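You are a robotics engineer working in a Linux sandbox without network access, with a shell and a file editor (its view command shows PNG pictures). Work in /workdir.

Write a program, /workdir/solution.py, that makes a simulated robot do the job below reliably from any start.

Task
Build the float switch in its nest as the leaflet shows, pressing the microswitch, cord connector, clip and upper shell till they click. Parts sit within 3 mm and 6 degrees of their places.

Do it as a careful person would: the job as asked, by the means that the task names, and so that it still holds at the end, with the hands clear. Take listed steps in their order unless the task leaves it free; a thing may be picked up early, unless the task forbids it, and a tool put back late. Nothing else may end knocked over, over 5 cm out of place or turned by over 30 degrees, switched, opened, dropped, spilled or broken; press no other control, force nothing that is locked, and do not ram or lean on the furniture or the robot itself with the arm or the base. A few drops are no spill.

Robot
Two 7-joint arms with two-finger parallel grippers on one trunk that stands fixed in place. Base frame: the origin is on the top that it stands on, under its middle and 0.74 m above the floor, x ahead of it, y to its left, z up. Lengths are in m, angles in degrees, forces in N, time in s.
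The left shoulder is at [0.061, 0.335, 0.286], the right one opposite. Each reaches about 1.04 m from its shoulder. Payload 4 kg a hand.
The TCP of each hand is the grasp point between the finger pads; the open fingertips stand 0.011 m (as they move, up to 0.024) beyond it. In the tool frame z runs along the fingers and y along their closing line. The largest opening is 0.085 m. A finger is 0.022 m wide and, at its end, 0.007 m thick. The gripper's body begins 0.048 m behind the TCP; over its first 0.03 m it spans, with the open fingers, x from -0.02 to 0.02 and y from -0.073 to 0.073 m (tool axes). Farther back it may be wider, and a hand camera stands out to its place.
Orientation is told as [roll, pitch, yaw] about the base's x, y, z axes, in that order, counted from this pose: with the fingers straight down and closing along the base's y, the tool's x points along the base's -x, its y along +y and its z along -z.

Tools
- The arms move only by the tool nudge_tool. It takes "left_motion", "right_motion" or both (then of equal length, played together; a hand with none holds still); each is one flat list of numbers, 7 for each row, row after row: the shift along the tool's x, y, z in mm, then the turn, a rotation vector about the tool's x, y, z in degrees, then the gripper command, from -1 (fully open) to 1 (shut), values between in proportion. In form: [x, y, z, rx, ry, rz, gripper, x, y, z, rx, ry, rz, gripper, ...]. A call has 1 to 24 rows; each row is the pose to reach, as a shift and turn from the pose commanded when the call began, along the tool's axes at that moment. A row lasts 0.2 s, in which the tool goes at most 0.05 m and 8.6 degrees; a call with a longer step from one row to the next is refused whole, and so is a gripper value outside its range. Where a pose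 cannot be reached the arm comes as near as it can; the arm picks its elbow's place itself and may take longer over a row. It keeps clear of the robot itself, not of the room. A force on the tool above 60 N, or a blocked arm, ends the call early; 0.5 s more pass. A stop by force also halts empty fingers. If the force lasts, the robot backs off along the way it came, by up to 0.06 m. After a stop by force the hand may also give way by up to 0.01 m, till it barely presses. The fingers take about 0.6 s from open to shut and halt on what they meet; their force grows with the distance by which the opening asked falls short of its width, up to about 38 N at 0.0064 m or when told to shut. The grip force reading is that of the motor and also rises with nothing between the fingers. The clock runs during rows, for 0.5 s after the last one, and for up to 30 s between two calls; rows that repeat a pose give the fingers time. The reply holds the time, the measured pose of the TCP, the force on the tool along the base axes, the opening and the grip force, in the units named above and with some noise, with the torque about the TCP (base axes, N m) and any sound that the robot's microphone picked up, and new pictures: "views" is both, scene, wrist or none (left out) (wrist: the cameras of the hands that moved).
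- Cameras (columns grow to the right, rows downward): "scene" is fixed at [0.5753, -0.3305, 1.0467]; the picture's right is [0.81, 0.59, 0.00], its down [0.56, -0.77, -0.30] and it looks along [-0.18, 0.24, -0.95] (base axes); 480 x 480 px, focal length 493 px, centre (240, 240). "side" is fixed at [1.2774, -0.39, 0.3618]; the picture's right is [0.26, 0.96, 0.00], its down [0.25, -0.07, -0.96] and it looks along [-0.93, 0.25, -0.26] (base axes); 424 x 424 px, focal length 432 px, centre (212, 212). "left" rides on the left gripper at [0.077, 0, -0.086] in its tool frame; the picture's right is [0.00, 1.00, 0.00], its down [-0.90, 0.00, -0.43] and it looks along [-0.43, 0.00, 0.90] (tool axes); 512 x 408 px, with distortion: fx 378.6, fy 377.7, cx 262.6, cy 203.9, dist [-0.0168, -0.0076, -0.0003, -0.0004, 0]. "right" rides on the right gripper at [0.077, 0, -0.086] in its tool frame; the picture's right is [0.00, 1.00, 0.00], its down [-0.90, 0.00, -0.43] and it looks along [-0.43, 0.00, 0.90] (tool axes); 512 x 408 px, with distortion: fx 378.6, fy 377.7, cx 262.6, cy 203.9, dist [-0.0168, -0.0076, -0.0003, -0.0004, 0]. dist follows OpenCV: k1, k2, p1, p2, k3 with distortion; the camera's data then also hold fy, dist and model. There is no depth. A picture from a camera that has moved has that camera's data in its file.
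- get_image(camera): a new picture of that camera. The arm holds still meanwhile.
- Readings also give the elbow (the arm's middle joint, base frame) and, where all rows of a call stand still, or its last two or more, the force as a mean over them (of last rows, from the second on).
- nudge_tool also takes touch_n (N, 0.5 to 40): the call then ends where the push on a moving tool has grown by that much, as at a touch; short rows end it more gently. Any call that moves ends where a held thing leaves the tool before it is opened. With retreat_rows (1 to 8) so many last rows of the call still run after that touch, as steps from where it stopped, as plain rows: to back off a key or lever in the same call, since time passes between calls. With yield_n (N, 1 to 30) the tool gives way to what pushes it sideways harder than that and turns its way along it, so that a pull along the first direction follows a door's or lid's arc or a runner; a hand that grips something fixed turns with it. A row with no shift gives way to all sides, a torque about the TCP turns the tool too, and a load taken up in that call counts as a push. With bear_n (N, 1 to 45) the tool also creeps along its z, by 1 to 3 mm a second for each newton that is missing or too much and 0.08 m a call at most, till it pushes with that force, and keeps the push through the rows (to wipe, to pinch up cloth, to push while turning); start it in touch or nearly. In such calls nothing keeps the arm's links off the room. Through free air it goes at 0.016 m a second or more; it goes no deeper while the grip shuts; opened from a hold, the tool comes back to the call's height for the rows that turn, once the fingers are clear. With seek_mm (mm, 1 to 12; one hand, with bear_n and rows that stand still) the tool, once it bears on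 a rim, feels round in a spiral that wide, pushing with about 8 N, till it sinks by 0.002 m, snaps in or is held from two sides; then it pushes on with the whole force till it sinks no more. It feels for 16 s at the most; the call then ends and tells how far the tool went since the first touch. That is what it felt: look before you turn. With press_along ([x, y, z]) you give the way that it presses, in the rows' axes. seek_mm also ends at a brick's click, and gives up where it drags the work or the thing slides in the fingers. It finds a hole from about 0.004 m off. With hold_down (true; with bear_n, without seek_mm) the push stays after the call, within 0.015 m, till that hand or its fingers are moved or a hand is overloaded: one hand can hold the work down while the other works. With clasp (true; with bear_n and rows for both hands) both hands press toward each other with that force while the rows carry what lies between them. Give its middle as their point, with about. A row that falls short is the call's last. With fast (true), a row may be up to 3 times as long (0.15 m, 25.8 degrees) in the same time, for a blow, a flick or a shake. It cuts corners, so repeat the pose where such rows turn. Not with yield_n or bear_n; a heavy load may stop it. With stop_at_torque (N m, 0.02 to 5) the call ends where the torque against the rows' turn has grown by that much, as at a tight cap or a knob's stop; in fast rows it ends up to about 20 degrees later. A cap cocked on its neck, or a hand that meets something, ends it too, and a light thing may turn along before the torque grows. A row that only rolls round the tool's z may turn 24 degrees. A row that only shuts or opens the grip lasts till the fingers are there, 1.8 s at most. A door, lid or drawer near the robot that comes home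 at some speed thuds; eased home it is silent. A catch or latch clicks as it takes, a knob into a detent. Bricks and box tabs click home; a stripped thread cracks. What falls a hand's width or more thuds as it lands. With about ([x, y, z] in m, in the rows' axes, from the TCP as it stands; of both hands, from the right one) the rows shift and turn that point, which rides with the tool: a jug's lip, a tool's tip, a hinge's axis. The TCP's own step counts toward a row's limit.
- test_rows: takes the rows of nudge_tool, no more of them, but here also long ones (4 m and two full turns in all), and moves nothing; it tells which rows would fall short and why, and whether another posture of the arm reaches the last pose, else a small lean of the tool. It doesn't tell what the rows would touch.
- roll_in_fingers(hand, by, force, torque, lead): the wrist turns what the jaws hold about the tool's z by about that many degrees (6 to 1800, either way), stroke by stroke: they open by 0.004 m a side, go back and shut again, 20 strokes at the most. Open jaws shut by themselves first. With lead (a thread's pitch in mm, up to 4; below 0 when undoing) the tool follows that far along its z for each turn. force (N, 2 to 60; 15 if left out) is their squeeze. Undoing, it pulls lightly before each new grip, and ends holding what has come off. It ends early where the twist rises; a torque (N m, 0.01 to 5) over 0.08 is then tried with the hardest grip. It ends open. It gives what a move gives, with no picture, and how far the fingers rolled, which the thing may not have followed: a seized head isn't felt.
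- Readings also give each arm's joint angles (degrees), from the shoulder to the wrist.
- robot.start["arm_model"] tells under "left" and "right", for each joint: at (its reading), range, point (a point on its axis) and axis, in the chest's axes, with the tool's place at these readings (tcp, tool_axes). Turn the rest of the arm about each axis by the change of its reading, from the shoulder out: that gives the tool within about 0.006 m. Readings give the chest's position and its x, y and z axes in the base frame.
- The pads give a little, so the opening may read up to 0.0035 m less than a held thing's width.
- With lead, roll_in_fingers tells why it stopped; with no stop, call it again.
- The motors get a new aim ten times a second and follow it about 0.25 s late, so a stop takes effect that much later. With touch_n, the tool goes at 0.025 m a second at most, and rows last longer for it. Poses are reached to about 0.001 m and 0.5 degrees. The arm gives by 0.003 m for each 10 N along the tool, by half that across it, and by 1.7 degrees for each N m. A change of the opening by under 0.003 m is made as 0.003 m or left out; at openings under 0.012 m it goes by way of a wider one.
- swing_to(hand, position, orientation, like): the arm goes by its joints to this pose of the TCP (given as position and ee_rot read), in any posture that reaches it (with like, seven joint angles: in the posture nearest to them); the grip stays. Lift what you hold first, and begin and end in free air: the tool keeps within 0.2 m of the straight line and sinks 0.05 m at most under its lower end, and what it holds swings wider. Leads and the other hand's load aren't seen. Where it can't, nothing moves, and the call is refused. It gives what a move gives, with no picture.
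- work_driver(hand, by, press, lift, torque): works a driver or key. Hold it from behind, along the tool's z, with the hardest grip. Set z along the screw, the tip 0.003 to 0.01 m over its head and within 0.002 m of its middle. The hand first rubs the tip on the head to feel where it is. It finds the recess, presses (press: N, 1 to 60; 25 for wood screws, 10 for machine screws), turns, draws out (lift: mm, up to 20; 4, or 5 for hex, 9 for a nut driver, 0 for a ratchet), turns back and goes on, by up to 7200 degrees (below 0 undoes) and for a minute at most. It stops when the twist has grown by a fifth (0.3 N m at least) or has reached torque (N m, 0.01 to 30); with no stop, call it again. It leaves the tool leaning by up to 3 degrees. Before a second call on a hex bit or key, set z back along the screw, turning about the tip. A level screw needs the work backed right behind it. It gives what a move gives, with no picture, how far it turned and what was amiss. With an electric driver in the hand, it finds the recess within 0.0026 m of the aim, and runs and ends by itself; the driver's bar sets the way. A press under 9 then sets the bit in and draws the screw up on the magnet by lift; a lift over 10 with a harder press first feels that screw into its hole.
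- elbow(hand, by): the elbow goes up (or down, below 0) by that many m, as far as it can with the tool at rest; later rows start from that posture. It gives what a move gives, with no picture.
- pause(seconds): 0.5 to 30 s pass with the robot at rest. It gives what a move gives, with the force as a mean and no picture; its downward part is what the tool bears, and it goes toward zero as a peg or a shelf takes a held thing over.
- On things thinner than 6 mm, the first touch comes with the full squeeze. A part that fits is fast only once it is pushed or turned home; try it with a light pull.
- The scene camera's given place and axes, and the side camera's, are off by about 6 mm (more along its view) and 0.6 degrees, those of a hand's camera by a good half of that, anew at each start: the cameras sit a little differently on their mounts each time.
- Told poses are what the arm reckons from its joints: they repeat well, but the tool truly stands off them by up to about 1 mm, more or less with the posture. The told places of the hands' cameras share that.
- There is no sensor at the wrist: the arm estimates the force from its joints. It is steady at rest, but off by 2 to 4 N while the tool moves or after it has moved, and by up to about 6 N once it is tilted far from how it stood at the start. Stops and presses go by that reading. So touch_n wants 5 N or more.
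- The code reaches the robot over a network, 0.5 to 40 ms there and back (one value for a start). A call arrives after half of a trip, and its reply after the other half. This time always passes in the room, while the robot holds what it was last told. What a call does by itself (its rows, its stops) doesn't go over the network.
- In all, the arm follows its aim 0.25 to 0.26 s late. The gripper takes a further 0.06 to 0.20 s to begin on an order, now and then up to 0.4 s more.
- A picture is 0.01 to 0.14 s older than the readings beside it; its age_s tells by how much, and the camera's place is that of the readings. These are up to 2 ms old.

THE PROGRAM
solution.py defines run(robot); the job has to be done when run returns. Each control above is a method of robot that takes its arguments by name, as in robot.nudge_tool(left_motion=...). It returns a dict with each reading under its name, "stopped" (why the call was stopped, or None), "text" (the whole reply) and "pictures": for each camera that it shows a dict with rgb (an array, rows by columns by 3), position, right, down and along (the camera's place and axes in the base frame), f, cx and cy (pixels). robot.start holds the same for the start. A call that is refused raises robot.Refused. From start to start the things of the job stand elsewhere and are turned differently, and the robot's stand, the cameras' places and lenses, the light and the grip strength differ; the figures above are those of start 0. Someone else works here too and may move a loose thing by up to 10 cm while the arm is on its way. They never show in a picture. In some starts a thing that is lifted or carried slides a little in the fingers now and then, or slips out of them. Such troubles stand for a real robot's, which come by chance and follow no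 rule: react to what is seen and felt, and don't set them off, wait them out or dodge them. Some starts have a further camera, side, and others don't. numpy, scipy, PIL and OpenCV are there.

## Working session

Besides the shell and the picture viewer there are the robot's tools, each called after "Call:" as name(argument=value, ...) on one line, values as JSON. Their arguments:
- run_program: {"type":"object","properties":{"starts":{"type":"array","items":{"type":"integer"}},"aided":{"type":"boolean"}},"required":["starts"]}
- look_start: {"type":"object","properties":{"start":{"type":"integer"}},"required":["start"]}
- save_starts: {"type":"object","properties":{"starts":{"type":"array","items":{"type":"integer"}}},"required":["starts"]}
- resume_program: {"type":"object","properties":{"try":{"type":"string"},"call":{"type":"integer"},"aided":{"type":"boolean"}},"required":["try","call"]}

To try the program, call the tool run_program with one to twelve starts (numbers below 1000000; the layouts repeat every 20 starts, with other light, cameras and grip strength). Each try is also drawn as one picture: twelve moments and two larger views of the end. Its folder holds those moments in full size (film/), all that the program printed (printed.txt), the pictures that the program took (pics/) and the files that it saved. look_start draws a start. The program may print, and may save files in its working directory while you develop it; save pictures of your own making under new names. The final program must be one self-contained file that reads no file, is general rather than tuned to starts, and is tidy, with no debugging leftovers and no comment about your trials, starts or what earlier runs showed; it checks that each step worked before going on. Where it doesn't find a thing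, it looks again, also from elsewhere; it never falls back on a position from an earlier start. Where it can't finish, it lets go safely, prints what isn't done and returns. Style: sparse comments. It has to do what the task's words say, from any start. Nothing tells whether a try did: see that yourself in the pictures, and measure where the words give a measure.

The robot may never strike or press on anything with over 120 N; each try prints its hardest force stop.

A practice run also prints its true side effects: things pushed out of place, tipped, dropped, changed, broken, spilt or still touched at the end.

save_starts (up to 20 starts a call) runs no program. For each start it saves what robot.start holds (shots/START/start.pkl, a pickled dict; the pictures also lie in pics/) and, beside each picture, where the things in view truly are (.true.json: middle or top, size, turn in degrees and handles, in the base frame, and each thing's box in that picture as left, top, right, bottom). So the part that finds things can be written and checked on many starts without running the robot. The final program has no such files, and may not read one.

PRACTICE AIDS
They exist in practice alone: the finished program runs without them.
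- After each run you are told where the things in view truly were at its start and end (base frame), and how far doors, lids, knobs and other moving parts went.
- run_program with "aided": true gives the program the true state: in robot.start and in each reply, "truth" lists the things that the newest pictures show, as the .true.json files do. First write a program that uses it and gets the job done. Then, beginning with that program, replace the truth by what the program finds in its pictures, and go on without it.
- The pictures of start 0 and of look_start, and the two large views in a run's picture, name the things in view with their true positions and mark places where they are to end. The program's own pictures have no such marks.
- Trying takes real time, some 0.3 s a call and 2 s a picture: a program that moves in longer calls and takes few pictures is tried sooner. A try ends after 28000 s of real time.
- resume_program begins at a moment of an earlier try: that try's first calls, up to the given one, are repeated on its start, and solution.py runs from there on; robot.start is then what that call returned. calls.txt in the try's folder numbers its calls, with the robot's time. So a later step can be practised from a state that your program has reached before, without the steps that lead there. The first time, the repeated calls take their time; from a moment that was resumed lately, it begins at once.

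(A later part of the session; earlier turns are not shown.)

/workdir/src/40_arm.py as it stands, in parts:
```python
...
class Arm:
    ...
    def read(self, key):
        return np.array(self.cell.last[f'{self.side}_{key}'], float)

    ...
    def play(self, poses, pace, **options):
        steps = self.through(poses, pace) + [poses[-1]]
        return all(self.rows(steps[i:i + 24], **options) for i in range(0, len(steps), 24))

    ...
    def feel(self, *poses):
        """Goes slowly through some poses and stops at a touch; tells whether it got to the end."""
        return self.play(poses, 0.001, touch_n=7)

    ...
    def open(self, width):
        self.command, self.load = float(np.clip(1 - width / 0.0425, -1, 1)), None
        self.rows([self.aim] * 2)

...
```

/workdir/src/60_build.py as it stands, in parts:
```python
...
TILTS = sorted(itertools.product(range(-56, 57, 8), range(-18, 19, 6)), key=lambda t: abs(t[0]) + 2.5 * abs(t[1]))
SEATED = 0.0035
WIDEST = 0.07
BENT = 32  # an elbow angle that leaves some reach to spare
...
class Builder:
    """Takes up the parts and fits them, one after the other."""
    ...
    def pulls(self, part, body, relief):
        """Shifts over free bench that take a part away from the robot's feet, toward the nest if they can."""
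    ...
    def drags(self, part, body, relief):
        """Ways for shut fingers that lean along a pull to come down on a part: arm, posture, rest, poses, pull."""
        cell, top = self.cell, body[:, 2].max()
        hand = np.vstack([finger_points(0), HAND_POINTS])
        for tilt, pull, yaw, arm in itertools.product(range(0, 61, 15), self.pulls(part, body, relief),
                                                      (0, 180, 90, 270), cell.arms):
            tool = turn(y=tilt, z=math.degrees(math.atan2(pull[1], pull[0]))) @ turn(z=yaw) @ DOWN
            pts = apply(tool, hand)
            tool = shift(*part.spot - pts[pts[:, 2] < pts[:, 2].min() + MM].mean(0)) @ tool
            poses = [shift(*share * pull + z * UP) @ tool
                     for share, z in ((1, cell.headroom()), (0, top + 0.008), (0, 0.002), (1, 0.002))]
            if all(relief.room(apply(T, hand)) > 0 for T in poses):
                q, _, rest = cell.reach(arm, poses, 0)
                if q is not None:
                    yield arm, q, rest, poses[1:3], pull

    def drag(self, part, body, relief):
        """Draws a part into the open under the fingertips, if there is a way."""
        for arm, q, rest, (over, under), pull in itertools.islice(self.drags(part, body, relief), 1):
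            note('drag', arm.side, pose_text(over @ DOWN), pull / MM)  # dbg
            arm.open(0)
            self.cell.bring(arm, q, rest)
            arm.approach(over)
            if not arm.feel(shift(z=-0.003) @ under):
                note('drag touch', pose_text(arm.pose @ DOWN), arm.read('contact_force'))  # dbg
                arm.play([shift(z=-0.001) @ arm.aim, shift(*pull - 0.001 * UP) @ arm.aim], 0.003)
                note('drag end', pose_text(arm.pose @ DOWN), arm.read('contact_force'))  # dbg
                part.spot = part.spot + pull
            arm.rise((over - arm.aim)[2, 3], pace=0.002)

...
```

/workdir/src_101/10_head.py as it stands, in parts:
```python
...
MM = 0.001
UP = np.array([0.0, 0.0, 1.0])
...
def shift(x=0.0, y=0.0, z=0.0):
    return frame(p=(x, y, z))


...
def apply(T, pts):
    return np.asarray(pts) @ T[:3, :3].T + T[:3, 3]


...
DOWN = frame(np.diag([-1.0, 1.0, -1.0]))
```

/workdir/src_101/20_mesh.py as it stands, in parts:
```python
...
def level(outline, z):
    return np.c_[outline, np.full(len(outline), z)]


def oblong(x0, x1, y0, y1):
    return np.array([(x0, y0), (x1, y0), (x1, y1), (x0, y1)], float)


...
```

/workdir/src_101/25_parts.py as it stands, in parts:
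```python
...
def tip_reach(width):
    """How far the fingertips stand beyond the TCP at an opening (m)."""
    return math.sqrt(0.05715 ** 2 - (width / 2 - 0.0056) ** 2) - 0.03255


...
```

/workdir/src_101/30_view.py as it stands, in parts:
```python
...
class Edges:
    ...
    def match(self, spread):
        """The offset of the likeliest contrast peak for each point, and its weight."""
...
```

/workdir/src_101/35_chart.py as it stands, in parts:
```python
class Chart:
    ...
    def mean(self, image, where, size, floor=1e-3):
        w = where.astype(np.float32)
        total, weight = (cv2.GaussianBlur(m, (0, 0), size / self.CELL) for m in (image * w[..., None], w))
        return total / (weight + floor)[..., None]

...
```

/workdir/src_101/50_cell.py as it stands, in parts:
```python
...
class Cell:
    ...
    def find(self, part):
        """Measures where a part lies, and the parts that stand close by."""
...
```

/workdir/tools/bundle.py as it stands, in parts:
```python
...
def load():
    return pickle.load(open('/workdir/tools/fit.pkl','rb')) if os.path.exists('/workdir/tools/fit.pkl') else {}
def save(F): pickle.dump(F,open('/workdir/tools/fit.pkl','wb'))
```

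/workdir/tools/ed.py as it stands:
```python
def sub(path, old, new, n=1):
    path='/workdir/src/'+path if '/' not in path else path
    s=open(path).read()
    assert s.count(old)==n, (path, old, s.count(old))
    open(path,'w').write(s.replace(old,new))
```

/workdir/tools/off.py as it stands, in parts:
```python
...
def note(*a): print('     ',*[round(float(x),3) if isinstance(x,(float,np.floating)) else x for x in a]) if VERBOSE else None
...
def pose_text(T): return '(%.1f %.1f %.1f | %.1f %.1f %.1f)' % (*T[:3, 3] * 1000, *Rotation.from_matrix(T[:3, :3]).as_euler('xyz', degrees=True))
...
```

```bash
cd /workdir && python3 - <<'EOF'
import pickle,numpy as np
s,log=pickle.load(open('runs/103_start240/log.pkl','rb'))
for i,(k,a,o) in enumerate(log):
    if 'right_position' in o and k=='nudge_tool' and (24<i<52 or 1025<o['time']<1045):
        print(i,o['time'],len(a.get('right_motion',[]))//7,a.get('touch_n'),np.round(np.array(o['right_position'])*1000,1),o['right_ee_rot'],o['right_contact_force'],o['right_moment'],o['right_width'],(o['stopped'] or '')[:30])
print(log[31][2]['text'][:900])
EOF
```

```text
26 114.3 2 None [ 93.3  95.5 149.8] [14.4, -4.0, -169.2] [-1.0, 0.9, 0.2] [-0.21, -0.15, -0.01] 0.0 
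29 131.0 16 9 [97.1 23.3 47.4] [-0.3, 60.0, -0.2] [2.2, 0.1, -2.7] [-0.19, 0.64, 0.21] 0.0 
30 136.3 24 7 [97.2 23.3 25.2] [-0.3, 60.2, -0.1] [2.4, 0.0, 0.8] [-0.2, 0.59, 0.23] 0.0 
31 137.6 4 7 [97.3 23.3 25.1] [-0.2, 60.4, -0.1] [3.2, -0.8, 7.3] [-0.24, 0.67, 0.25] 0.0 
32 141.2 15 None [97.5 23.1 47.4] [-0.3, 60.0, -0.2] [2.6, 0.5, -4.4] [-0.17, 0.62, 0.02] 0.0 
33 142.7 4 None [ 97.6  22.6 101. ] [-0.3, 60.0, -0.2] [1.4, 1.0, -4.6] [-0.33, 0.67, 0.07] 0.0 
39 160.6 2 None [ 90.6  31.  120.2] [-0.1, 0.0, -135.3] [-1.2, 0.7, 0.2] [-0.19, -0.09, -0.07] 0.0601 
43 191.9 2 None [ 77.2  96.6 177.3] [-11.2, -9.8, -44.2] [-0.5, 0.8, -0.7] [-0.25, -0.06, -0.14] 0.0 
46 202.5 16 9 [97.5 22.4 46.2] [-0.7, 60.0, -0.8] [2.7, 0.5, -2.6] [-0.17, 0.61, 0.15] 0.0 
47 207.8 24 7 [97.  22.6 25. ] [-0.6, 60.2, -0.7] [2.0, 0.3, 1.7] [-0.17, 0.58, 0.38] 0.0 
48 208.9 3 7 [97.  22.6 25. ] [-0.1, 60.2, -0.1] [2.3, -0.5, 6.3] [-0.25, 0.58, 0.34] 0.0 
49 212.3 14 None [97.6 22.6 46.5] [-0.1, 60.0, -0.1] [1.3, 0.4, -4.5] [-0.22, 0.65, -0.07] 0.0 
50 213.8 4 None [ 97.4  22.2 100.9] [-0.1, 60.0, -0.2] [2.2, 0.1, -4.3] [-0.15, 0.54, 0.0] 0.0 
234 1027.7 16 9 [98.7 16.7 47. ] [-0.2, 59.8, -0.2] [2.4, -0.5, -4.5] [-0.04, 0.62, -0.11] 0.0 
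235 1033.0 24 7 [98.4 17.  25. ] [-0.2, 59.9, -0.2] [2.9, 0.3, -1.3] [-0.18, 0.7, 0.14] 0.0 
236 1034.4 4 7 [98.6 16.8 24.9] [-0.2, 60.3, -0.2] [3.1, 0.9, -3.0] [-0.24, 0.63, 0.21] 0.0 stopped in row 4 (right hand):
237 1038.7 19 None [148.   17.1  25.2] [-0.2, 60.5, -0.1] [0.0, 1.1, 0.1] [-0.34, 0.42, 0.15] 0.0 
238 1042.0 14 None [148.8  17.2  48.4] [-0.1, 60.3, -0.1] [2.2, 0.8, -4.3] [-0.26, 0.61, -0.08] 0.0 
239 1043.5 4 None [149.5  17.  100.7] [-0.1, 60.3, -0.1] [1.3, 1.2, -4.8] [-0.29, 0.66, 0.01] 0.0 
time: 137.6
left_position: [0.3123, 0.183, 0.5589]
left_ee_rot: [-6.8, -9.9, 3.5]
left_contact_force: [-1.4, -1.2, -3.3]
left_moment: [0.07, -0.32, 0.06]
left_width: 0.0248
left_grasp_force: 0.1
left_joint angles: [31.1, -6.1, 1.2, 66.0, -0.2, 108.0, 147.2]
left_elbow: [0.025, 0.3578, 0.7038]
right_position: [0.0973, 0.0233, 0.0251]
right_ee_rot: [-0.2, 60.4, -0.1]
right_contact_force: [3.2, -0.8, 7.3]
right_moment: [-0.24, 0.67, 0.25]
right_width: 0.0
right_grasp_force: 55.0
right_joint angles: [45.0, 63.2, -6.1, 99.6, -39.2, 69.3, 162.5]
right_elbow: [0.3292, -0.069, 0.4759]
right joints allow a turn about the tool's z of: [360.0, -110.0]
chest position: [-0.0002, 0.0, 0.2857]
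chest axes: [[1.0, 0.0, 0.0], [0.0, 1.0, 0.0], [0.0, 0.0, 1.0]]
```

```bash
cd /workdir && python3 - <<'EOF'
exec(open('tools/ed.py').read())
sub('60_build.py', '''            if not arm.feel(shift(z=-0.003) @ under):
                note('drag touch', pose_text(arm.pose @ DOWN), arm.read('contact_force'))  # dbg
                arm.play([shift(z=-0.001) @ arm.aim, shift(*pull - 0.001 * UP) @ arm.aim], 0.003)
                note('drag end', pose_text(arm.pose @ DOWN), arm.read('contact_force'))  # dbg
                part.spot = part.spot + pull
''', '''            arm.feel(shift(z=-0.002) @ under)
            note('drag touch', pose_text(arm.pose @ DOWN), arm.read('contact_force'))  # dbg
            arm.play([shift(*share * pull - MM * UP) @ arm.aim for share in (0, 1)], 0.003)
            note('drag end', pose_text(arm.pose @ DOWN), arm.read('contact_force'))  # dbg
            part.spot = part.spot + pull
''')
sub('60_build.py', "for tilt, pull, yaw, arm in itertools.product(range(0, 61, 15), self.pulls(part, body, relief),\n                                                      (0, 180, 90, 270), cell.arms):",
 "pulls = self.pulls(part, body, relief)\n        for tilt, pull, yaw, arm in itertools.product(LEANS, pulls, (0, 180, 90, 270), cell.arms):")
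sub('60_build.py', "SEATED = 0.0035\n", "LEANS = range(0, 61, 15)\nSEATED = 0.0035\n")
EOF
cat > tools/x_drag.py <<'EOF'

_choose, _grasps = Builder.choose_grasp, Builder.grasps
_DONE = set()
def _choose_once(self, part):
    global LEANS
    if part.name in _DONE or part.round:
        return _choose(self, part)
    _DONE.add(part.name)
    first = [15, 30, 45, 60, 0][(len(_DONE) + int(abs(self.cell.robot.start['left_position'][0]) * 1e4)) % 5]
    LEANS = [first, 30, 0]
    note('FORCED', part.name, first, part.spot * 1000)
    Builder.grasps = lambda *a, **k: iter(())
    try:
        return _choose(self, part)
    finally:
        Builder.grasps = _grasps
Builder.choose_grasp = _choose_once
EOF
python3 tools/build.py tools/x_drag.py
```

```text
2086 lines
```

Call:
run_program(starts=[202,204,210,213], aided=true)

```text
start 202: the program ran to its end; ended at 701 s after 373 calls; force stops 0; side effects: none; picture: runs/104_start202/film.png
truly, at the start (base frame, m): lower shell middle [0.35, -0.112, 0.009], turned -92.0 degrees; ball cage middle [0.387, 0.142, 0.008], turned -87.0 degrees; striker middle [0.209, 0.006, 0.01], turned -44.0 degrees; steel ball middle [0.564, 0.045, 0.01], turned -83.0 degrees; microswitch middle [0.273, -0.054, 0.005], turned 0.0 degrees; cord connector middle [0.524, 0.041, 0.008], turned -58.0 degrees; cage clip middle [0.723, 0.064, 0.008], turned -30.0 degrees; upper shell middle [0.7, -0.053, 0.014], turned 21.0 degrees; leaflet middle [0.498, 0.31, 0.133], turned -5.0 degrees
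truly, at the end (base frame, m): lower shell middle [0.502, -0.05, 0.017], turned 0.0 degrees; ball cage middle [0.485, -0.05, 0.02], turned 0.0 degrees; striker middle [0.506, -0.05, 0.025], turned 0.0 degrees; steel ball middle [0.482, -0.05, 0.024], turned -83.0 degrees; microswitch middle [0.524, -0.05, 0.023], turned 0.0 degrees; cord connector middle [0.56, -0.05, 0.022], turned -1.0 degrees; cage clip middle [0.485, -0.05, 0.032], turned 0.0 degrees; upper shell middle [0.502, -0.05, 0.032], turned 0.0 degrees
Trouble: no hand could grip the lower shell where it lay
Trouble: no hand could grip the microswitch where it lay
Trouble: no hand could grip the cord connector where it lay
Trouble: no hand could grip the ball cage where it lay
Trouble: no hand could grip the striker where it lay
Trouble: no hand could grip the clip where it lay
Trouble: no hand could grip the upper shell where it lay
The float switch is built.
END sim time 701.0 calls 373 real 645

start 204: the program ran to its end; ended at 726 s after 378 calls; force stops 0; side effects: none; picture: runs/104_start204/film.png
truly, at the start (base frame, m): lower shell middle [0.324, -0.122, 0.009], turned -131.0 degrees; ball cage middle [0.33, 0.086, 0.008], turned 59.0 degrees; striker middle [0.371, -0.033, 0.01], turned -122.0 degrees; steel ball middle [0.641, -0.205, 0.01], turned -66.0 degrees; microswitch middle [0.496, -0.167, 0.005], turned 162.0 degrees; cord connector middle [0.553, -0.14, 0.008], turned 41.0 degrees; cage clip middle [0.668, 0.072, 0.008], turned 80.0 degrees; upper shell middle [0.414, 0.084, 0.014], turned -93.0 degrees; leaflet middle [0.404, 0.276, 0.133], turned -6.0 degrees
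truly, at the end (base frame, m): lower shell middle [0.502, -0.05, 0.017], turned 0.0 degrees; ball cage middle [0.485, -0.05, 0.02], turned 0.0 degrees; striker middle [0.505, -0.05, 0.025], turned 1.0 degrees; steel ball middle [0.48, -0.049, 0.024], turned -26.0 degrees; microswitch middle [0.524, -0.05, 0.023], turned 0.0 degrees; cord connector middle [0.56, -0.05, 0.022], turned 0.0 degrees; cage clip middle [0.485, -0.05, 0.032], turned 180.0 degrees; upper shell middle [0.502, -0.05, 0.032], turned 0.0 degrees
Trouble: no hand could grip the lower shell where it lay
Trouble: no hand could grip the microswitch where it lay
Trouble: no hand could grip the cord connector where it lay
Trouble: no hand could grip the ball cage where it lay
Trouble: no hand could grip the striker where it lay
Trouble: no hand could grip the clip where it lay
Trouble: no hand could grip the upper shell where it lay
The float switch is built.
END sim time 726.4 calls 378 real 643

start 210: the program ran to its end; ended at 760 s after 397 calls; force stops 0; side effects: none; picture: runs/104_start210/film.png
truly, at the start (base frame, m): lower shell middle [0.419, -0.272, 0.009], turned 52.0 degrees; ball cage middle [0.341, -0.119, 0.008], turned -131.0 degrees; striker middle [0.573, -0.243, 0.01], turned -49.0 degrees; steel ball middle [0.362, -0.034, 0.01], turned 143.0 degrees; microswitch middle [0.347, 0.017, 0.005], turned -108.0 degrees; cord connector middle [0.508, 0.103, 0.008], turned -127.0 degrees; cage clip middle [0.571, 0.132, 0.008], turned -149.0 degrees; upper shell middle [0.646, 0.026, 0.014], turned -164.0 degrees; leaflet middle [0.495, 0.281, 0.133], turned 2.0 degrees
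truly, at the end (base frame, m): lower shell middle [0.452, -0.05, 0.017], turned 0.0 degrees; ball cage middle [0.435, -0.05, 0.02], turned 0.0 degrees; striker middle [0.455, -0.05, 0.025], turned 0.0 degrees; steel ball middle [0.432, -0.05, 0.024], turned 143.0 degrees; microswitch middle [0.474, -0.05, 0.023], turned 0.0 degrees; cord connector middle [0.51, -0.05, 0.022], turned 0.0 degrees; cage clip middle [0.435, -0.05, 0.032], turned 180.0 degrees; upper shell middle [0.452, -0.05, 0.032], turned 0.0 degrees
Trouble: no hand could grip the lower shell where it lay
Trouble: no hand could grip the microswitch where it lay
Trouble: no hand could grip the cord connector where it lay
Trouble: no hand could grip the ball cage where it lay
Trouble: no hand could grip the striker where it lay
Trouble: no hand could grip the clip where it lay
Trouble: no hand could grip the upper shell where it lay
The float switch is built.
END sim time 760.5 calls 397 real 699

start 213: the program ran to its end; ended at 699 s after 371 calls; force stops 0; side effects: none; picture: runs/104_start213/film.png
truly, at the start (base frame, m): lower shell middle [0.205, -0.054, 0.009], turned 39.0 degrees; ball cage middle [0.423, -0.169, 0.008], turned 173.0 degrees; striker middle [0.498, 0.039, 0.01], turned 77.0 degrees; steel ball middle [0.535, -0.177, 0.01], turned 5.0 degrees; microswitch middle [0.43, 0.089, 0.005], turned 129.0 degrees; cord connector middle [0.308, -0.059, 0.008], turned 164.0 degrees; cage clip middle [0.623, 0.032, 0.008], turned -50.0 degrees; upper shell middle [0.322, -0.212, 0.014], turned 157.0 degrees; leaflet middle [0.468, 0.313, 0.133], turned 8.0 degrees
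truly, at the end (base frame, m): lower shell middle [0.452, -0.05, 0.017], turned 0.0 degrees; ball cage middle [0.434, -0.05, 0.02], turned 1.0 degrees; striker middle [0.455, -0.05, 0.025], turned -1.0 degrees; steel ball middle [0.431, -0.05, 0.024], turned 4.0 degrees; microswitch middle [0.474, -0.05, 0.023], turned 0.0 degrees; cord connector middle [0.51, -0.051, 0.022], turned 0.0 degrees; cage clip middle [0.434, -0.05, 0.032], turned 0.0 degrees; upper shell middle [0.452, -0.05, 0.032], turned 0.0 degrees
Trouble: no hand could grip the lower shell where it lay
Trouble: no hand could grip the microswitch where it lay
Trouble: the microswitch slipped out of the fingers
Trouble: no hand could grip the cord connector where it lay
Trouble: no hand could grip the ball cage where it lay
Trouble: no hand could grip the striker where it lay
Trouble: no hand could grip the clip where it lay
Trouble: no hand could grip the upper shell where it lay
The float switch is built.
END sim time 699.1 calls 371 real 644
```

```bash
cd /workdir && python3 - <<'EOF'
import glob,re,numpy as np
num=lambda s:[float(x) for x in re.findall(r'-?\d+\.?\d*',s)]
for d in sorted(glob.glob('runs/104_*')):
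    L=open(d+'/notes.txt').read().split('\n')
    for i,l in enumerate(L):
        if l.startswith('FORCED'):
            name=re.match(r'FORCED ([a-z ]+) ',l).group(1); p0=np.array(num(l.split('[')[1]))[:2]
            seg=L[i+1:i+14]
            dr=next((x for x in seg if re.match('drag (left|right)',x)),None)
            t=next((x for x in seg if x.startswith('drag touch')),''); e=next((x for x in seg if x.startswith('drag end')),'')
            a=next((x for x in seg if x.startswith('astray '+name)),'')
            if not dr: print(d[-3:],name,'no drag'); continue
            pull=np.array(num(dr.split('[')[1]))[:2]; p1=np.array(num(a.split('[')[1]))[:2] if a else p0*np.nan
            print(d[-3:],name.ljust(15),'lean',l.split('[')[0].split()[-1].rjust(2),'moved %.0f'%((p1-p0)@pull/50),'F',t[t.rfind('['):],e[e.rfind('['):],a[a.find('lean'):a.find('lean')+10])
EOF
```

```text
202 lower shell     lean 60 moved 21 F [-3.5 -2.6 -0.6] [-5.6 -2.6 -1. ] lean 0.032
202 microswitch     lean  0 moved 49 F [ 0.7 -0.6 -0.4] [-1.9 -0.2  1.7] lean 0.138
202 cord connector  lean 15 moved 51 F [ 0.9  0.8 -0.6] [3.1 0.  2. ] lean 179.9
202 ball cage       lean 30 moved 47 F [2.4 0.  0.1] [0.8 1.7 2.9] lean 0.015
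202 striker         lean 45 moved 50 F [-3.6 -1.2 -0.2] [-3.4  1.1  1.6] lean 0.008
202 clip            lean 60 moved 46 F [5.9 2.3 1.7] [4.9 1.6 3. ] lean 0.014
202 upper shell     lean  0 moved 16 F [-1.  -0.3  0.4] [1.8 0.8 2.9] lean 0.023
204 lower shell     lean 60 moved 10 F [-0.4  1.3  2.3] [0.4 1.5 3.1] lean 0.021
204 microswitch     lean  0 moved 47 F [ 0.8 -1.1  0.5] [ 0.  -3.5  3.3] lean 0.125
204 cord connector  lean 15 moved 51 F [ 1.4 -0.4  0.8] [1.7 0.  3. ] lean 179.9
204 ball cage       lean 30 moved -42 F [ 0.8 -0.1 -0.3] [ 0.3 -0.1 -0.8] lean 0.014
204 striker         lean 45 moved 50 F [1.6 0.1 0.8] [0.6 0.9 1.8] lean 179.9
204 clip            lean 60 moved 42 F [-0.8 -0.4 -0.9] [ 0.9 -0.5  1.9] lean 0.017
204 upper shell     lean  0 moved 49 F [-0.2 -0.3  1.4] [-0.9  0.4  3.8] lean 0.008
210 lower shell     lean 45 moved 50 F [-0.8  0.1  7.1] [ 0.5 -1.2 10.9] lean 0.019
210 microswitch     lean 60 moved -1 F [-0.1  0.1  1.1] [-1.3  1.1  0.5] lean 0.127
210 cord connector  lean  0 moved 51 F [-1.4  0.3  1. ] [-1.4  2.2  1.8] lean 179.9
210 ball cage       lean 15 moved 34 F [0.1 2.  1.6] [-0.1  0.3 -0.9] lean 0.01 
210 striker         lean 30 moved 50 F [-0.2  0.4  0.7] [ 1.3 -0.1  2.3] lean 0.01 
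210 clip            lean 45 moved 46 F [-1.3  1.4  0.6] [-0.5  0.9  0.1] lean 0.012
210 upper shell     lean 60 moved 52 F [-0.2  0.1 -1.7] [2.2 1.  0.1] lean 0.021
213 lower shell     lean 15 moved 49 F [-0.2 -0.9 -0.8] [-4.6 -1.6 -1.3] lean 0.029
213 microswitch     lean 30 moved 49 F [-0.9  1.5 -2.4] [-0.7  2.7  0.1] lean 179.8
213 cord connector  lean 45 moved 50 F [-2.6 -1.4  0.6] [-4.6 -2.3  1.2] lean 0.005
213 ball cage       lean 60 moved 11 F [ 0.2 -1.3 -1.6] [ -3.4 -25.4   2.5] lean 0.019
213 striker         lean  0 moved 51 F [ 2.4  1.  -1.7] [2.2 1.5 1.1] lean 179.9
213 clip            lean 15 moved 34 F [-1.9  0.6 -2.1] [1.8 0.4 2. ] lean 0.022
213 upper shell     lean 30 moved 48 F [-0.5  1.9 -0.3] [-2.3 -3.6  1.3] lean 0.009
```

```bash
cd /workdir && for r in 204 213; do grep -A7 'FORCED ball cage' runs/104_start$r/notes.txt | cut -c1-170; done; python3 - <<'EOF'
import pickle,re,numpy as np
from PIL import Image
W=Image.new('RGB',(1024,816))
for j,r in enumerate(('204','213')):
    s,log=pickle.load(open('runs/104_start%s/log.pkl'%r,'rb'))
    l=[l for l in open('runs/104_start%s/notes.txt'%r) if 'grip the ball cage' in l][0]; n=int(l.split()[-1])
    before=next(o for k,a,o in log[n-1::-1] if k=='get_image'); after=next(o for k,a,o in log[n:] if k=='get_image')
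    for i,o in enumerate((before,after)):
        W.paste(Image.fromarray(np.asarray(list(o['pictures'].values())[0]['rgb'])),(i*512,j*408))
        print(r,[t['centre'] for t in o['truth'] if t['name']=='ball cage'])
W.save('view/a.png')
EOF
```

```text
FORCED ball cage 30 [329.6972  85.0213   0.    ]
drag right (331.0 82.7 51.1 | 0.0 30.0 -60.0) [ 25.     -43.3013   0.    ]
drag touch (330.9 82.9 26.6 | 0.1 29.8 -60.0) [ 0.8 -0.1 -0.3]
drag end (356.1 39.7 26.1 | 0.2 29.8 -60.0) [ 0.3 -0.1 -0.8]
TROUBLE Trouble('no hand could grip the ball cage where it lay') 369.5 191
===== ball cage 369.5 191
guesses ball cage [8.26, 7.56, 5.97, 5.73, 5.48, 5.2, 5.18, 4.86]
astray ball cage score 19.8 share 0.682 [335.9 137.6   7.7] yaw 60.543 lean 0.014 TRUE c(336.0 138.0 8.0) yaw 61.0 tilt 0 z [0.0, 0.016]
FORCED ball cage 60 [ 422.4256 -168.1665    0.    ]
drag right (422.4 -201.9 53.3 | 60.0 0.0 180.0) [ 0. 50.  0.]
   [nudge_tool t=353.3] stopped in row 24 (right hand): the force on the tool changed by as much as was asked; the commanded pose now lies on the row's line, as far along
drag touch (422.4 -201.1 32.9 | 59.8 0.1 180.0) [ 0.2 -1.3 -1.6]
drag end (422.0 -168.3 34.1 | 60.9 0.0 179.3) [ -3.4 -25.4   2.5]
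NOTE resync (1.1 3.3 3.8 | 0.1 -0.4 0.5)
TROUBLE Trouble('no hand could grip the ball cage where it lay') 360.5 184
===== ball cage 360.5 184
204 [[0.33, 0.086, 0.008]]
204 [[0.336, 0.138, 0.008]]
213 [[0.423, -0.169, 0.008]]
213 [[0.424, -0.158, 0.008]]
```

View /workdir/view/a.png

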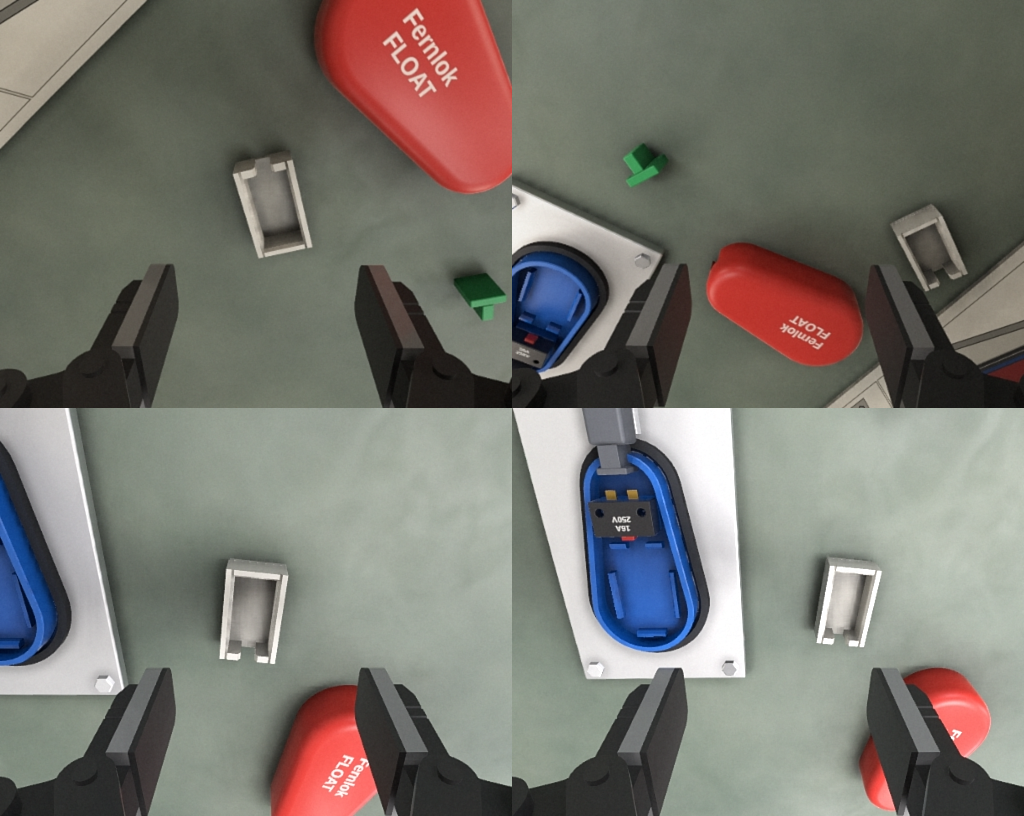

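```bash
cd /workdir && python3 - <<'EOF'
exec(open('tools/ed.py').read())
sub('60_build.py', '''            pts = apply(tool, hand)
            tool = shift(*part.spot - pts[pts[:, 2] < pts[:, 2].min() + MM].mean(0)) @ tool
''', '''            tips = apply(tool, level(oblong(-0.01, 0.01, -0.006, 0.006), tip_reach(0)))
            tool = shift(*part.spot - tips[tips[:, 2] < tips[:, 2].min() + MM].mean(0)) @ tool
''')
sub('60_build.py', "for share in (0, 1)], 0.003)", "for share in (0, 1)], 0.003, touch_n=14)")
EOF
awk 'length>120 && !/# dbg/' src/*.py; sed -n '/def choose_grasp/,/def pick/p' src/60_build.py; python3 tools/build.py tools/x_drag.py
```

```text
    def choose_grasp(self, part):
        """The best grasp; after each miss, the next best. Tight ones come last."""
        relief = self.cell.relief(part)
        grasps = (grasp for margin in (MARGIN, 0) for group in grips(part, part.pose)
                  for grasp in sorted(self.grasps(part, group, relief, margin), key=lambda grasp: grasp.cost))
        options = list(itertools.islice(grasps, part.misses + 1))
        if not options:
            body = apply(part.pose, part.model.vertices)
            part.lose(part.spot)
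            if body[:, 2].min() < 0.003 and not part.round:
                self.drag(part, body, relief)
            raise Trouble(f'no hand could grip the {part.name} where it lay')
        return options[-1]

    def pulls(self, part, body, relief):
        """Shifts over free bench that take a part away from the robot's feet, toward the nest if they can."""
        feet = np.array([(0, 0), *(arm.chain.foot for arm in self.cell.arms)])
        outward = part.spot - self.cell.nest[:3, 3]
        for pull in sorted(level(circle(0, 0, 0.05, 12), 0), key=lambda pull: pull @ outward):
            before, after = (np.linalg.norm(feet - p[:2], axis=1).min() for p in (part.spot, part.spot + pull))
            swept = np.vstack([body + share * pull for share in (0.3, 0.65, 1)])
            if after > min(before + 0.03, 0.15) and not relief.under(swept).any():
                yield pull

    def drags(self, part, body, relief):
        """Ways for shut fingers that lean along a pull to come down on a part: arm, posture, rest, poses, pull."""
        cell, top = self.cell, body[:, 2].max()
        hand = np.vstack([finger_points(0), HAND_POINTS])
        pulls = self.pulls(part, body, relief)
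        for tilt, pull, yaw, arm in itertools.product(LEANS, pulls, (0, 180, 90, 270), cell.arms):
            tool = turn(y=tilt, z=math.degrees(math.atan2(pull[1], pull[0]))) @ turn(z=yaw) @ DOWN
            tips = apply(tool, level(oblong(-0.01, 0.01, -0.006, 0.006), tip_reach(0)))
            tool = shift(*part.spot - tips[tips[:, 2] < tips[:, 2].min() + MM].mean(0)) @ tool
            poses = [shift(*share * pull + z * UP) @ tool
                     for share, z in ((1, cell.headroom()), (0, top + 0.008), (0, 0.002), (1, 0.002))]
            if all(relief.room(apply(T, hand)) > 0 for T in poses):
                q, _, rest = cell.reach(arm, poses, 0)
                if q is not None:
                    yield arm, q, rest, poses[1:3], pull

    def drag(self, part, body, relief):
        """Draws a part into the open under the fingertips, if there is a way."""
        for arm, q, rest, (over, under), pull in itertools.islice(self.drags(part, body, relief), 1):
            note('drag', arm.side, pose_text(over @ DOWN), pull / MM)  # dbg
            arm.open(0)
            self.cell.bring(arm, q, rest)
            arm.approach(over)
            arm.feel(shift(z=-0.002) @ under)
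            note('drag touch', pose_text(arm.pose @ DOWN), arm.read('contact_force'))  # dbg
            arm.play([shift(*share * pull - MM * UP) @ arm.aim for share in (0, 1)], 0.003, touch_n=14)
            note('drag end', pose_text(arm.pose @ DOWN), arm.read('contact_force'))  # dbg
            part.spot = part.spot + pull
            arm.rise((over - arm.aim)[2, 3], pace=0.002)

    def pick(self, part):
2086 lines
```

Call:
run_program(starts=[213,200,215,208], aided=true)

```text
start 213: the program ran to its end; ended at 711 s after 357 calls; force stops 0; side effects: none; picture: runs/105_start213/film.png
truly, at the start (base frame, m): lower shell middle [0.205, -0.054, 0.009], turned 39.0 degrees; ball cage middle [0.423, -0.169, 0.008], turned 173.0 degrees; striker middle [0.498, 0.039, 0.01], turned 77.0 degrees; steel ball middle [0.535, -0.177, 0.01], turned 5.0 degrees; microswitch middle [0.43, 0.089, 0.005], turned 129.0 degrees; cord connector middle [0.308, -0.059, 0.008], turned 164.0 degrees; cage clip middle [0.623, 0.032, 0.008], turned -50.0 degrees; upper shell middle [0.322, -0.212, 0.014], turned 157.0 degrees; leaflet middle [0.468, 0.313, 0.133], turned 8.0 degrees
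truly, at the end (base frame, m): lower shell middle [0.452, -0.05, 0.017], turned 0.0 degrees; ball cage middle [0.434, -0.05, 0.02], turned 0.0 degrees; striker middle [0.456, -0.05, 0.025], turned 0.0 degrees; steel ball middle [0.431, -0.05, 0.024], turned 5.0 degrees; microswitch middle [0.474, -0.05, 0.023], turned 0.0 degrees; cord connector middle [0.51, -0.05, 0.022], turned 0.0 degrees; cage clip middle [0.434, -0.05, 0.032], turned 0.0 degrees; upper shell middle [0.452, -0.05, 0.032], turned 0.0 degrees
Trouble: no hand could grip the lower shell where it lay
Trouble: no hand could grip the microswitch where it lay
Trouble: no hand could grip the cord connector where it lay
Trouble: no hand could grip the ball cage where it lay
Trouble: no hand could grip the striker where it lay
Trouble: no hand could grip the clip where it lay
Trouble: no hand could grip the upper shell where it lay
The float switch is built.
END sim time 711.2 calls 357 real 689

start 200: the program ran to its end; ended at 652 s after 342 calls; force stops 0; side effects: none; picture: runs/105_start200/film.png
truly, at the start (base frame, m): lower shell middle [0.15, 0.067, 0.009], turned -81.0 degrees; ball cage middle [0.26, -0.038, 0.008], turned 13.0 degrees; striker middle [0.405, -0.215, 0.01], turned -114.0 degrees; steel ball middle [0.501, -0.2, 0.01], turned -26.0 degrees; microswitch middle [0.28, -0.171, 0.005], turned 154.0 degrees; cord connector middle [0.424, 0.046, 0.008], turned -91.0 degrees; cage clip middle [0.721, -0.03, 0.008], turned 28.0 degrees; upper shell middle [0.514, -0.35, 0.014], turned -64.0 degrees; leaflet middle [0.433, 0.254, 0.133], turned -5.0 degrees
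truly, at the end (base frame, m): lower shell middle [0.452, -0.1, 0.017], turned 0.0 degrees; ball cage middle [0.434, -0.1, 0.02], turned 0.0 degrees; striker middle [0.455, -0.1, 0.025], turned 0.0 degrees; steel ball middle [0.432, -0.1, 0.024], turned -26.0 degrees; microswitch middle [0.474, -0.1, 0.023], turned -1.0 degrees; cord connector middle [0.51, -0.1, 0.022], turned -2.0 degrees; cage clip middle [0.434, -0.1, 0.032], turned 0.0 degrees; upper shell middle [0.452, -0.1, 0.032], turned 0.0 degrees
Trouble: no hand could grip the lower shell where it lay
Trouble: no hand could grip the microswitch where it lay
Trouble: no hand could grip the cord connector where it lay
Trouble: no hand could grip the ball cage where it lay
Trouble: no hand could grip the striker where it lay
Trouble: no hand could grip the clip where it lay
Trouble: no hand could grip the upper shell where it lay
The float switch is built.
END sim time 652.3 calls 342 real 601

start 215: the program ran to its end; ended at 941 s after 442 calls; force stops 0; side effects: none; picture: runs/105_start215/film.png
truly, at the start (base frame, m): lower shell middle [0.294, -0.111, 0.009], turned 132.0 degrees; ball cage middle [0.295, -0.382, 0.008], turned -80.0 degrees; striker middle [0.412, -0.199, 0.01], turned 49.0 degrees; steel ball middle [0.392, -0.329, 0.01], turned 20.0 degrees; microswitch middle [0.125, -0.1, 0.005], turned -22.0 degrees; cord connector middle [0.424, -0.392, 0.008], turned -27.0 degrees; cage clip middle [0.18, -0.315, 0.008], turned 138.0 degrees; upper shell middle [0.512, -0.293, 0.014], turned 62.0 degrees; leaflet middle [0.497, 0.011, 0.133], turned -39.0 degrees
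truly, at the end (base frame, m): lower shell middle [0.214, -0.213, 0.017], turned -44.0 degrees; ball cage middle [0.201, -0.201, 0.02], turned -44.0 degrees; striker middle [0.217, -0.217, 0.025], turned -44.0 degrees; steel ball middle [0.201, -0.201, 0.024], turned -16.0 degrees; microswitch middle [0.23, -0.229, 0.023], turned -45.0 degrees; cord connector middle [0.255, -0.254, 0.022], turned -44.0 degrees; cage clip middle [0.201, -0.201, 0.032], turned 135.0 degrees; upper shell middle [0.213, -0.213, 0.032], turned -44.0 degrees
Trouble: no hand could grip the lower shell where it lay
Trouble: no hand could grip the microswitch where it lay
Trouble: no hand could grip the cord connector where it lay
Trouble: no hand could grip the ball cage where it lay
Trouble: no hand could grip the striker where it lay
Trouble: no hand could grip the clip where it lay
Trouble: no hand could grip the upper shell where it lay
The float switch is built.
END sim time 940.8 calls 442 real 810

start 208: the program ran to its end; ended at 755 s after 365 calls; force stops 0; side effects: none; picture: runs/105_start208/film.png
truly, at the start (base frame, m): lower shell middle [0.147, -0.121, 0.009], turned -99.0 degrees; ball cage middle [0.419, 0.028, 0.008], turned 77.0 degrees; striker middle [0.272, -0.134, 0.01], turned 108.0 degrees; steel ball middle [0.472, -0.055, 0.01], turned -112.0 degrees; microswitch middle [0.081, -0.164, 0.005], turned -112.0 degrees; cord connector middle [0.31, 0.033, 0.008], turned 69.0 degrees; cage clip middle [0.508, 0.067, 0.008], turned 62.0 degrees; upper shell middle [0.406, -0.206, 0.014], turned -16.0 degrees; leaflet middle [0.42, 0.278, 0.133], turned 11.0 degrees
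truly, at the end (base frame, m): lower shell middle [0.302, -0.05, 0.017], turned 0.0 degrees; ball cage middle [0.284, -0.05, 0.02], turned -1.0 degrees; striker middle [0.306, -0.05, 0.025], turned 1.0 degrees; steel ball middle [0.282, -0.05, 0.024], turned -112.0 degrees; microswitch middle [0.324, -0.05, 0.023], turned 0.0 degrees; cord connector middle [0.36, -0.05, 0.022], turned 0.0 degrees; cage clip middle [0.284, -0.05, 0.032], turned -1.0 degrees; upper shell middle [0.302, -0.05, 0.032], turned 0.0 degrees
Trouble: no hand could grip the lower shell where it lay
Trouble: the lower shell slipped out of the fingers
Trouble: no hand could grip the microswitch where it lay
Trouble: no hand could grip the cord connector where it lay
Trouble: no hand could grip the ball cage where it lay
Trouble: no hand could grip the striker where it lay
Trouble: no hand could grip the clip where it lay
Trouble: no hand could grip the upper shell where it lay
The float switch is built.
END sim time 755.1 calls 365 real 695
```

```bash
cd /workdir && cat > tools/dragrep.py <<'EOF'
import glob,re,sys,numpy as np
num=lambda s:[float(x) for x in re.findall(r'-?\d+\.?\d*',s)]
for d in sorted(glob.glob('runs/%s_*'%sys.argv[1])):
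    L=open(d+'/notes.txt').read().split('\n'); out=[]
    for i,l in enumerate(L):
        if l.startswith('FORCED'):
            name=re.match(r'FORCED ([a-z ]+) ',l).group(1); p0=np.array(num(l.split('[')[1]))[:2]
            seg=L[i+1:i+14]
            dr=next((x for x in seg if re.match('drag (left|right)',x)),None)
            e=next((x for x in seg if x.startswith('drag end')),'')
            a=next((x for x in seg if x.startswith('astray '+name)),'')
            if not dr: out.append(name[-5:]+' none'); continue
            pull=np.array(num(dr.split('[')[1]))[:2]; p1=np.array(num(a.split('[')[1]))[:2] if a else p0*np.nan
            out.append('%s/%s: %.0f (%.0fN)'%(name[-5:],l.split('[')[0].split()[-1],(p1-p0)@pull/50,np.linalg.norm(num(e[e.rfind('['):]))))
    print(d[-3:],' | '.join(out))
EOF
python3 tools/dragrep.py 105; python3 - <<'EOF'
import pickle,numpy as np
s,log=pickle.load(open('runs/105_start215/log.pkl','rb')); last=None
for i,(k,a,o) in enumerate(log):
    t={t['name']:t for t in o.get('truth') or []}
    if 'steel ball' in t and t['steel ball']['centre'][2]>0.02 and t['steel ball']['centre'][2]<0.027:
        c=(tuple(t['steel ball']['centre']),t['steel ball']['yaw'])
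        if c!=last: print(i,o.get('time'),c); last=c
EOF
awk '/===== steel ball/,0' runs/105_start215/notes.txt | grep -E '=====|built|down|roll|touch|heard' | cut -c1-150
```

```text
200 shell/30: 52 (14N) | witch/45: 49 (5N) | ector/60: 50 (5N) |  cage/0: 49 (4N) | riker/15: 50 (3N) | clip/30: 45 (5N) | shell/45: 50 (5N)
208 shell/30: 50 (5N) | witch/45: 49 (7N) | ector/60: 34 (7N) |  cage/0: 50 (5N) | riker/15: 49 (4N) | clip/30: 44 (6N) | shell/45: 49 (5N)
213 shell/15: 54 (4N) | witch/30: 51 (2N) | ector/45: 49 (4N) |  cage/60: 50 (7N) | riker/0: 51 (2N) | clip/15: 16 (3N) | shell/30: 50 (3N)
215 shell/15: 36 (1N) | witch/30: 50 (4N) | ector/45: 51 (3N) |  cage/60: 49 (6N) | riker/0: 51 (2N) | clip/15: 44 (4N) | shell/30: 50 (4N)
289 616.2 ((0.346, -0.3, 0.022), -25.0)
315 660.4 ((0.199, -0.199, 0.025), -30.0)
355 751.4 ((0.202, -0.201, 0.025), -14.0)
363 762.0 ((0.202, -0.202, 0.025), -14.0)
364 763.1 ((0.202, -0.201, 0.025), -14.0)
366 765.3 ((0.202, -0.202, 0.025), -14.0)
367 766.4 ((0.201, -0.201, 0.025), -14.0)
425 916.3 ((0.202, -0.202, 0.025), -15.0)
428 920.1 ((0.202, -0.202, 0.025), -16.0)
433 928.2 ((0.201, -0.202, 0.024), -16.0)
434 929.7 ((0.201, -0.201, 0.024), -16.0)
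===== steel ball 591.7 276
set down at (346.2 -300.0 -0.0 | 0.0 0.0 -45.0)
===== steel ball 621.3 292
down (-0.2 -0.2 7.7 | 0.1 -0.1 -0.0) [0.6 1.2 0.1] proud 7.71
built steel ball (-0.0 0.1 0.0 | -0.0 0.0 -0.0) 0.65 TRUE c(-21.7 0.4 17.1) yaw 15 tilt 0 z [0.015, 0.034]
===== clip 661.5 318
drag touch (183.9 -318.1 41.2 | 0.0 29.8 -30.0) [-0.6 -2.3  1.2]
===== clip 707.6 334
down (0.2 0.1 1.6 | -0.1 0.2 -0.2) [ 1.1  0.8 -0.2] proud 1.678
built clip (0.8 -0.0 1.7 | -0.1 -1.1 -0.3) 0.704 TRUE c(-17.7 0.8 25.2) yaw 180 tilt 0 z [0.025, 0.041]
press touch (-0.3 0.1 0.3 | -0.2 0.1 -0.0) [0.8 1.4 6. ]
   [nudge_tool t=766.4] heard: snap
===== upper shell 770.9 371
drag touch (507.6 -292.5 53.8 | -0.2 29.9 180.0) [1.3 1.5 0.8]
===== upper shell 804.2 383
set down at (226.4 -12.3 0.0 | 0.0 0.0 -44.9)
===== upper shell 859.8 404
down (0.8 -0.2 2.4 | 0.1 -0.0 -0.1) [1.5 1.  4.2] proud 2.437
built upper shell (0.4 0.3 1.5 | -0.0 -0.8 0.2) 0.921 TRUE c(-0.7 1.2 26.1) yaw 1 tilt 0 z [0.019, 0.048]
press touch (0.2 0.1 -0.7 | -0.0 -0.2 0.0) [0.3 1.9 0.2]
   [nudge_tool t=933.0] heard: snap
```

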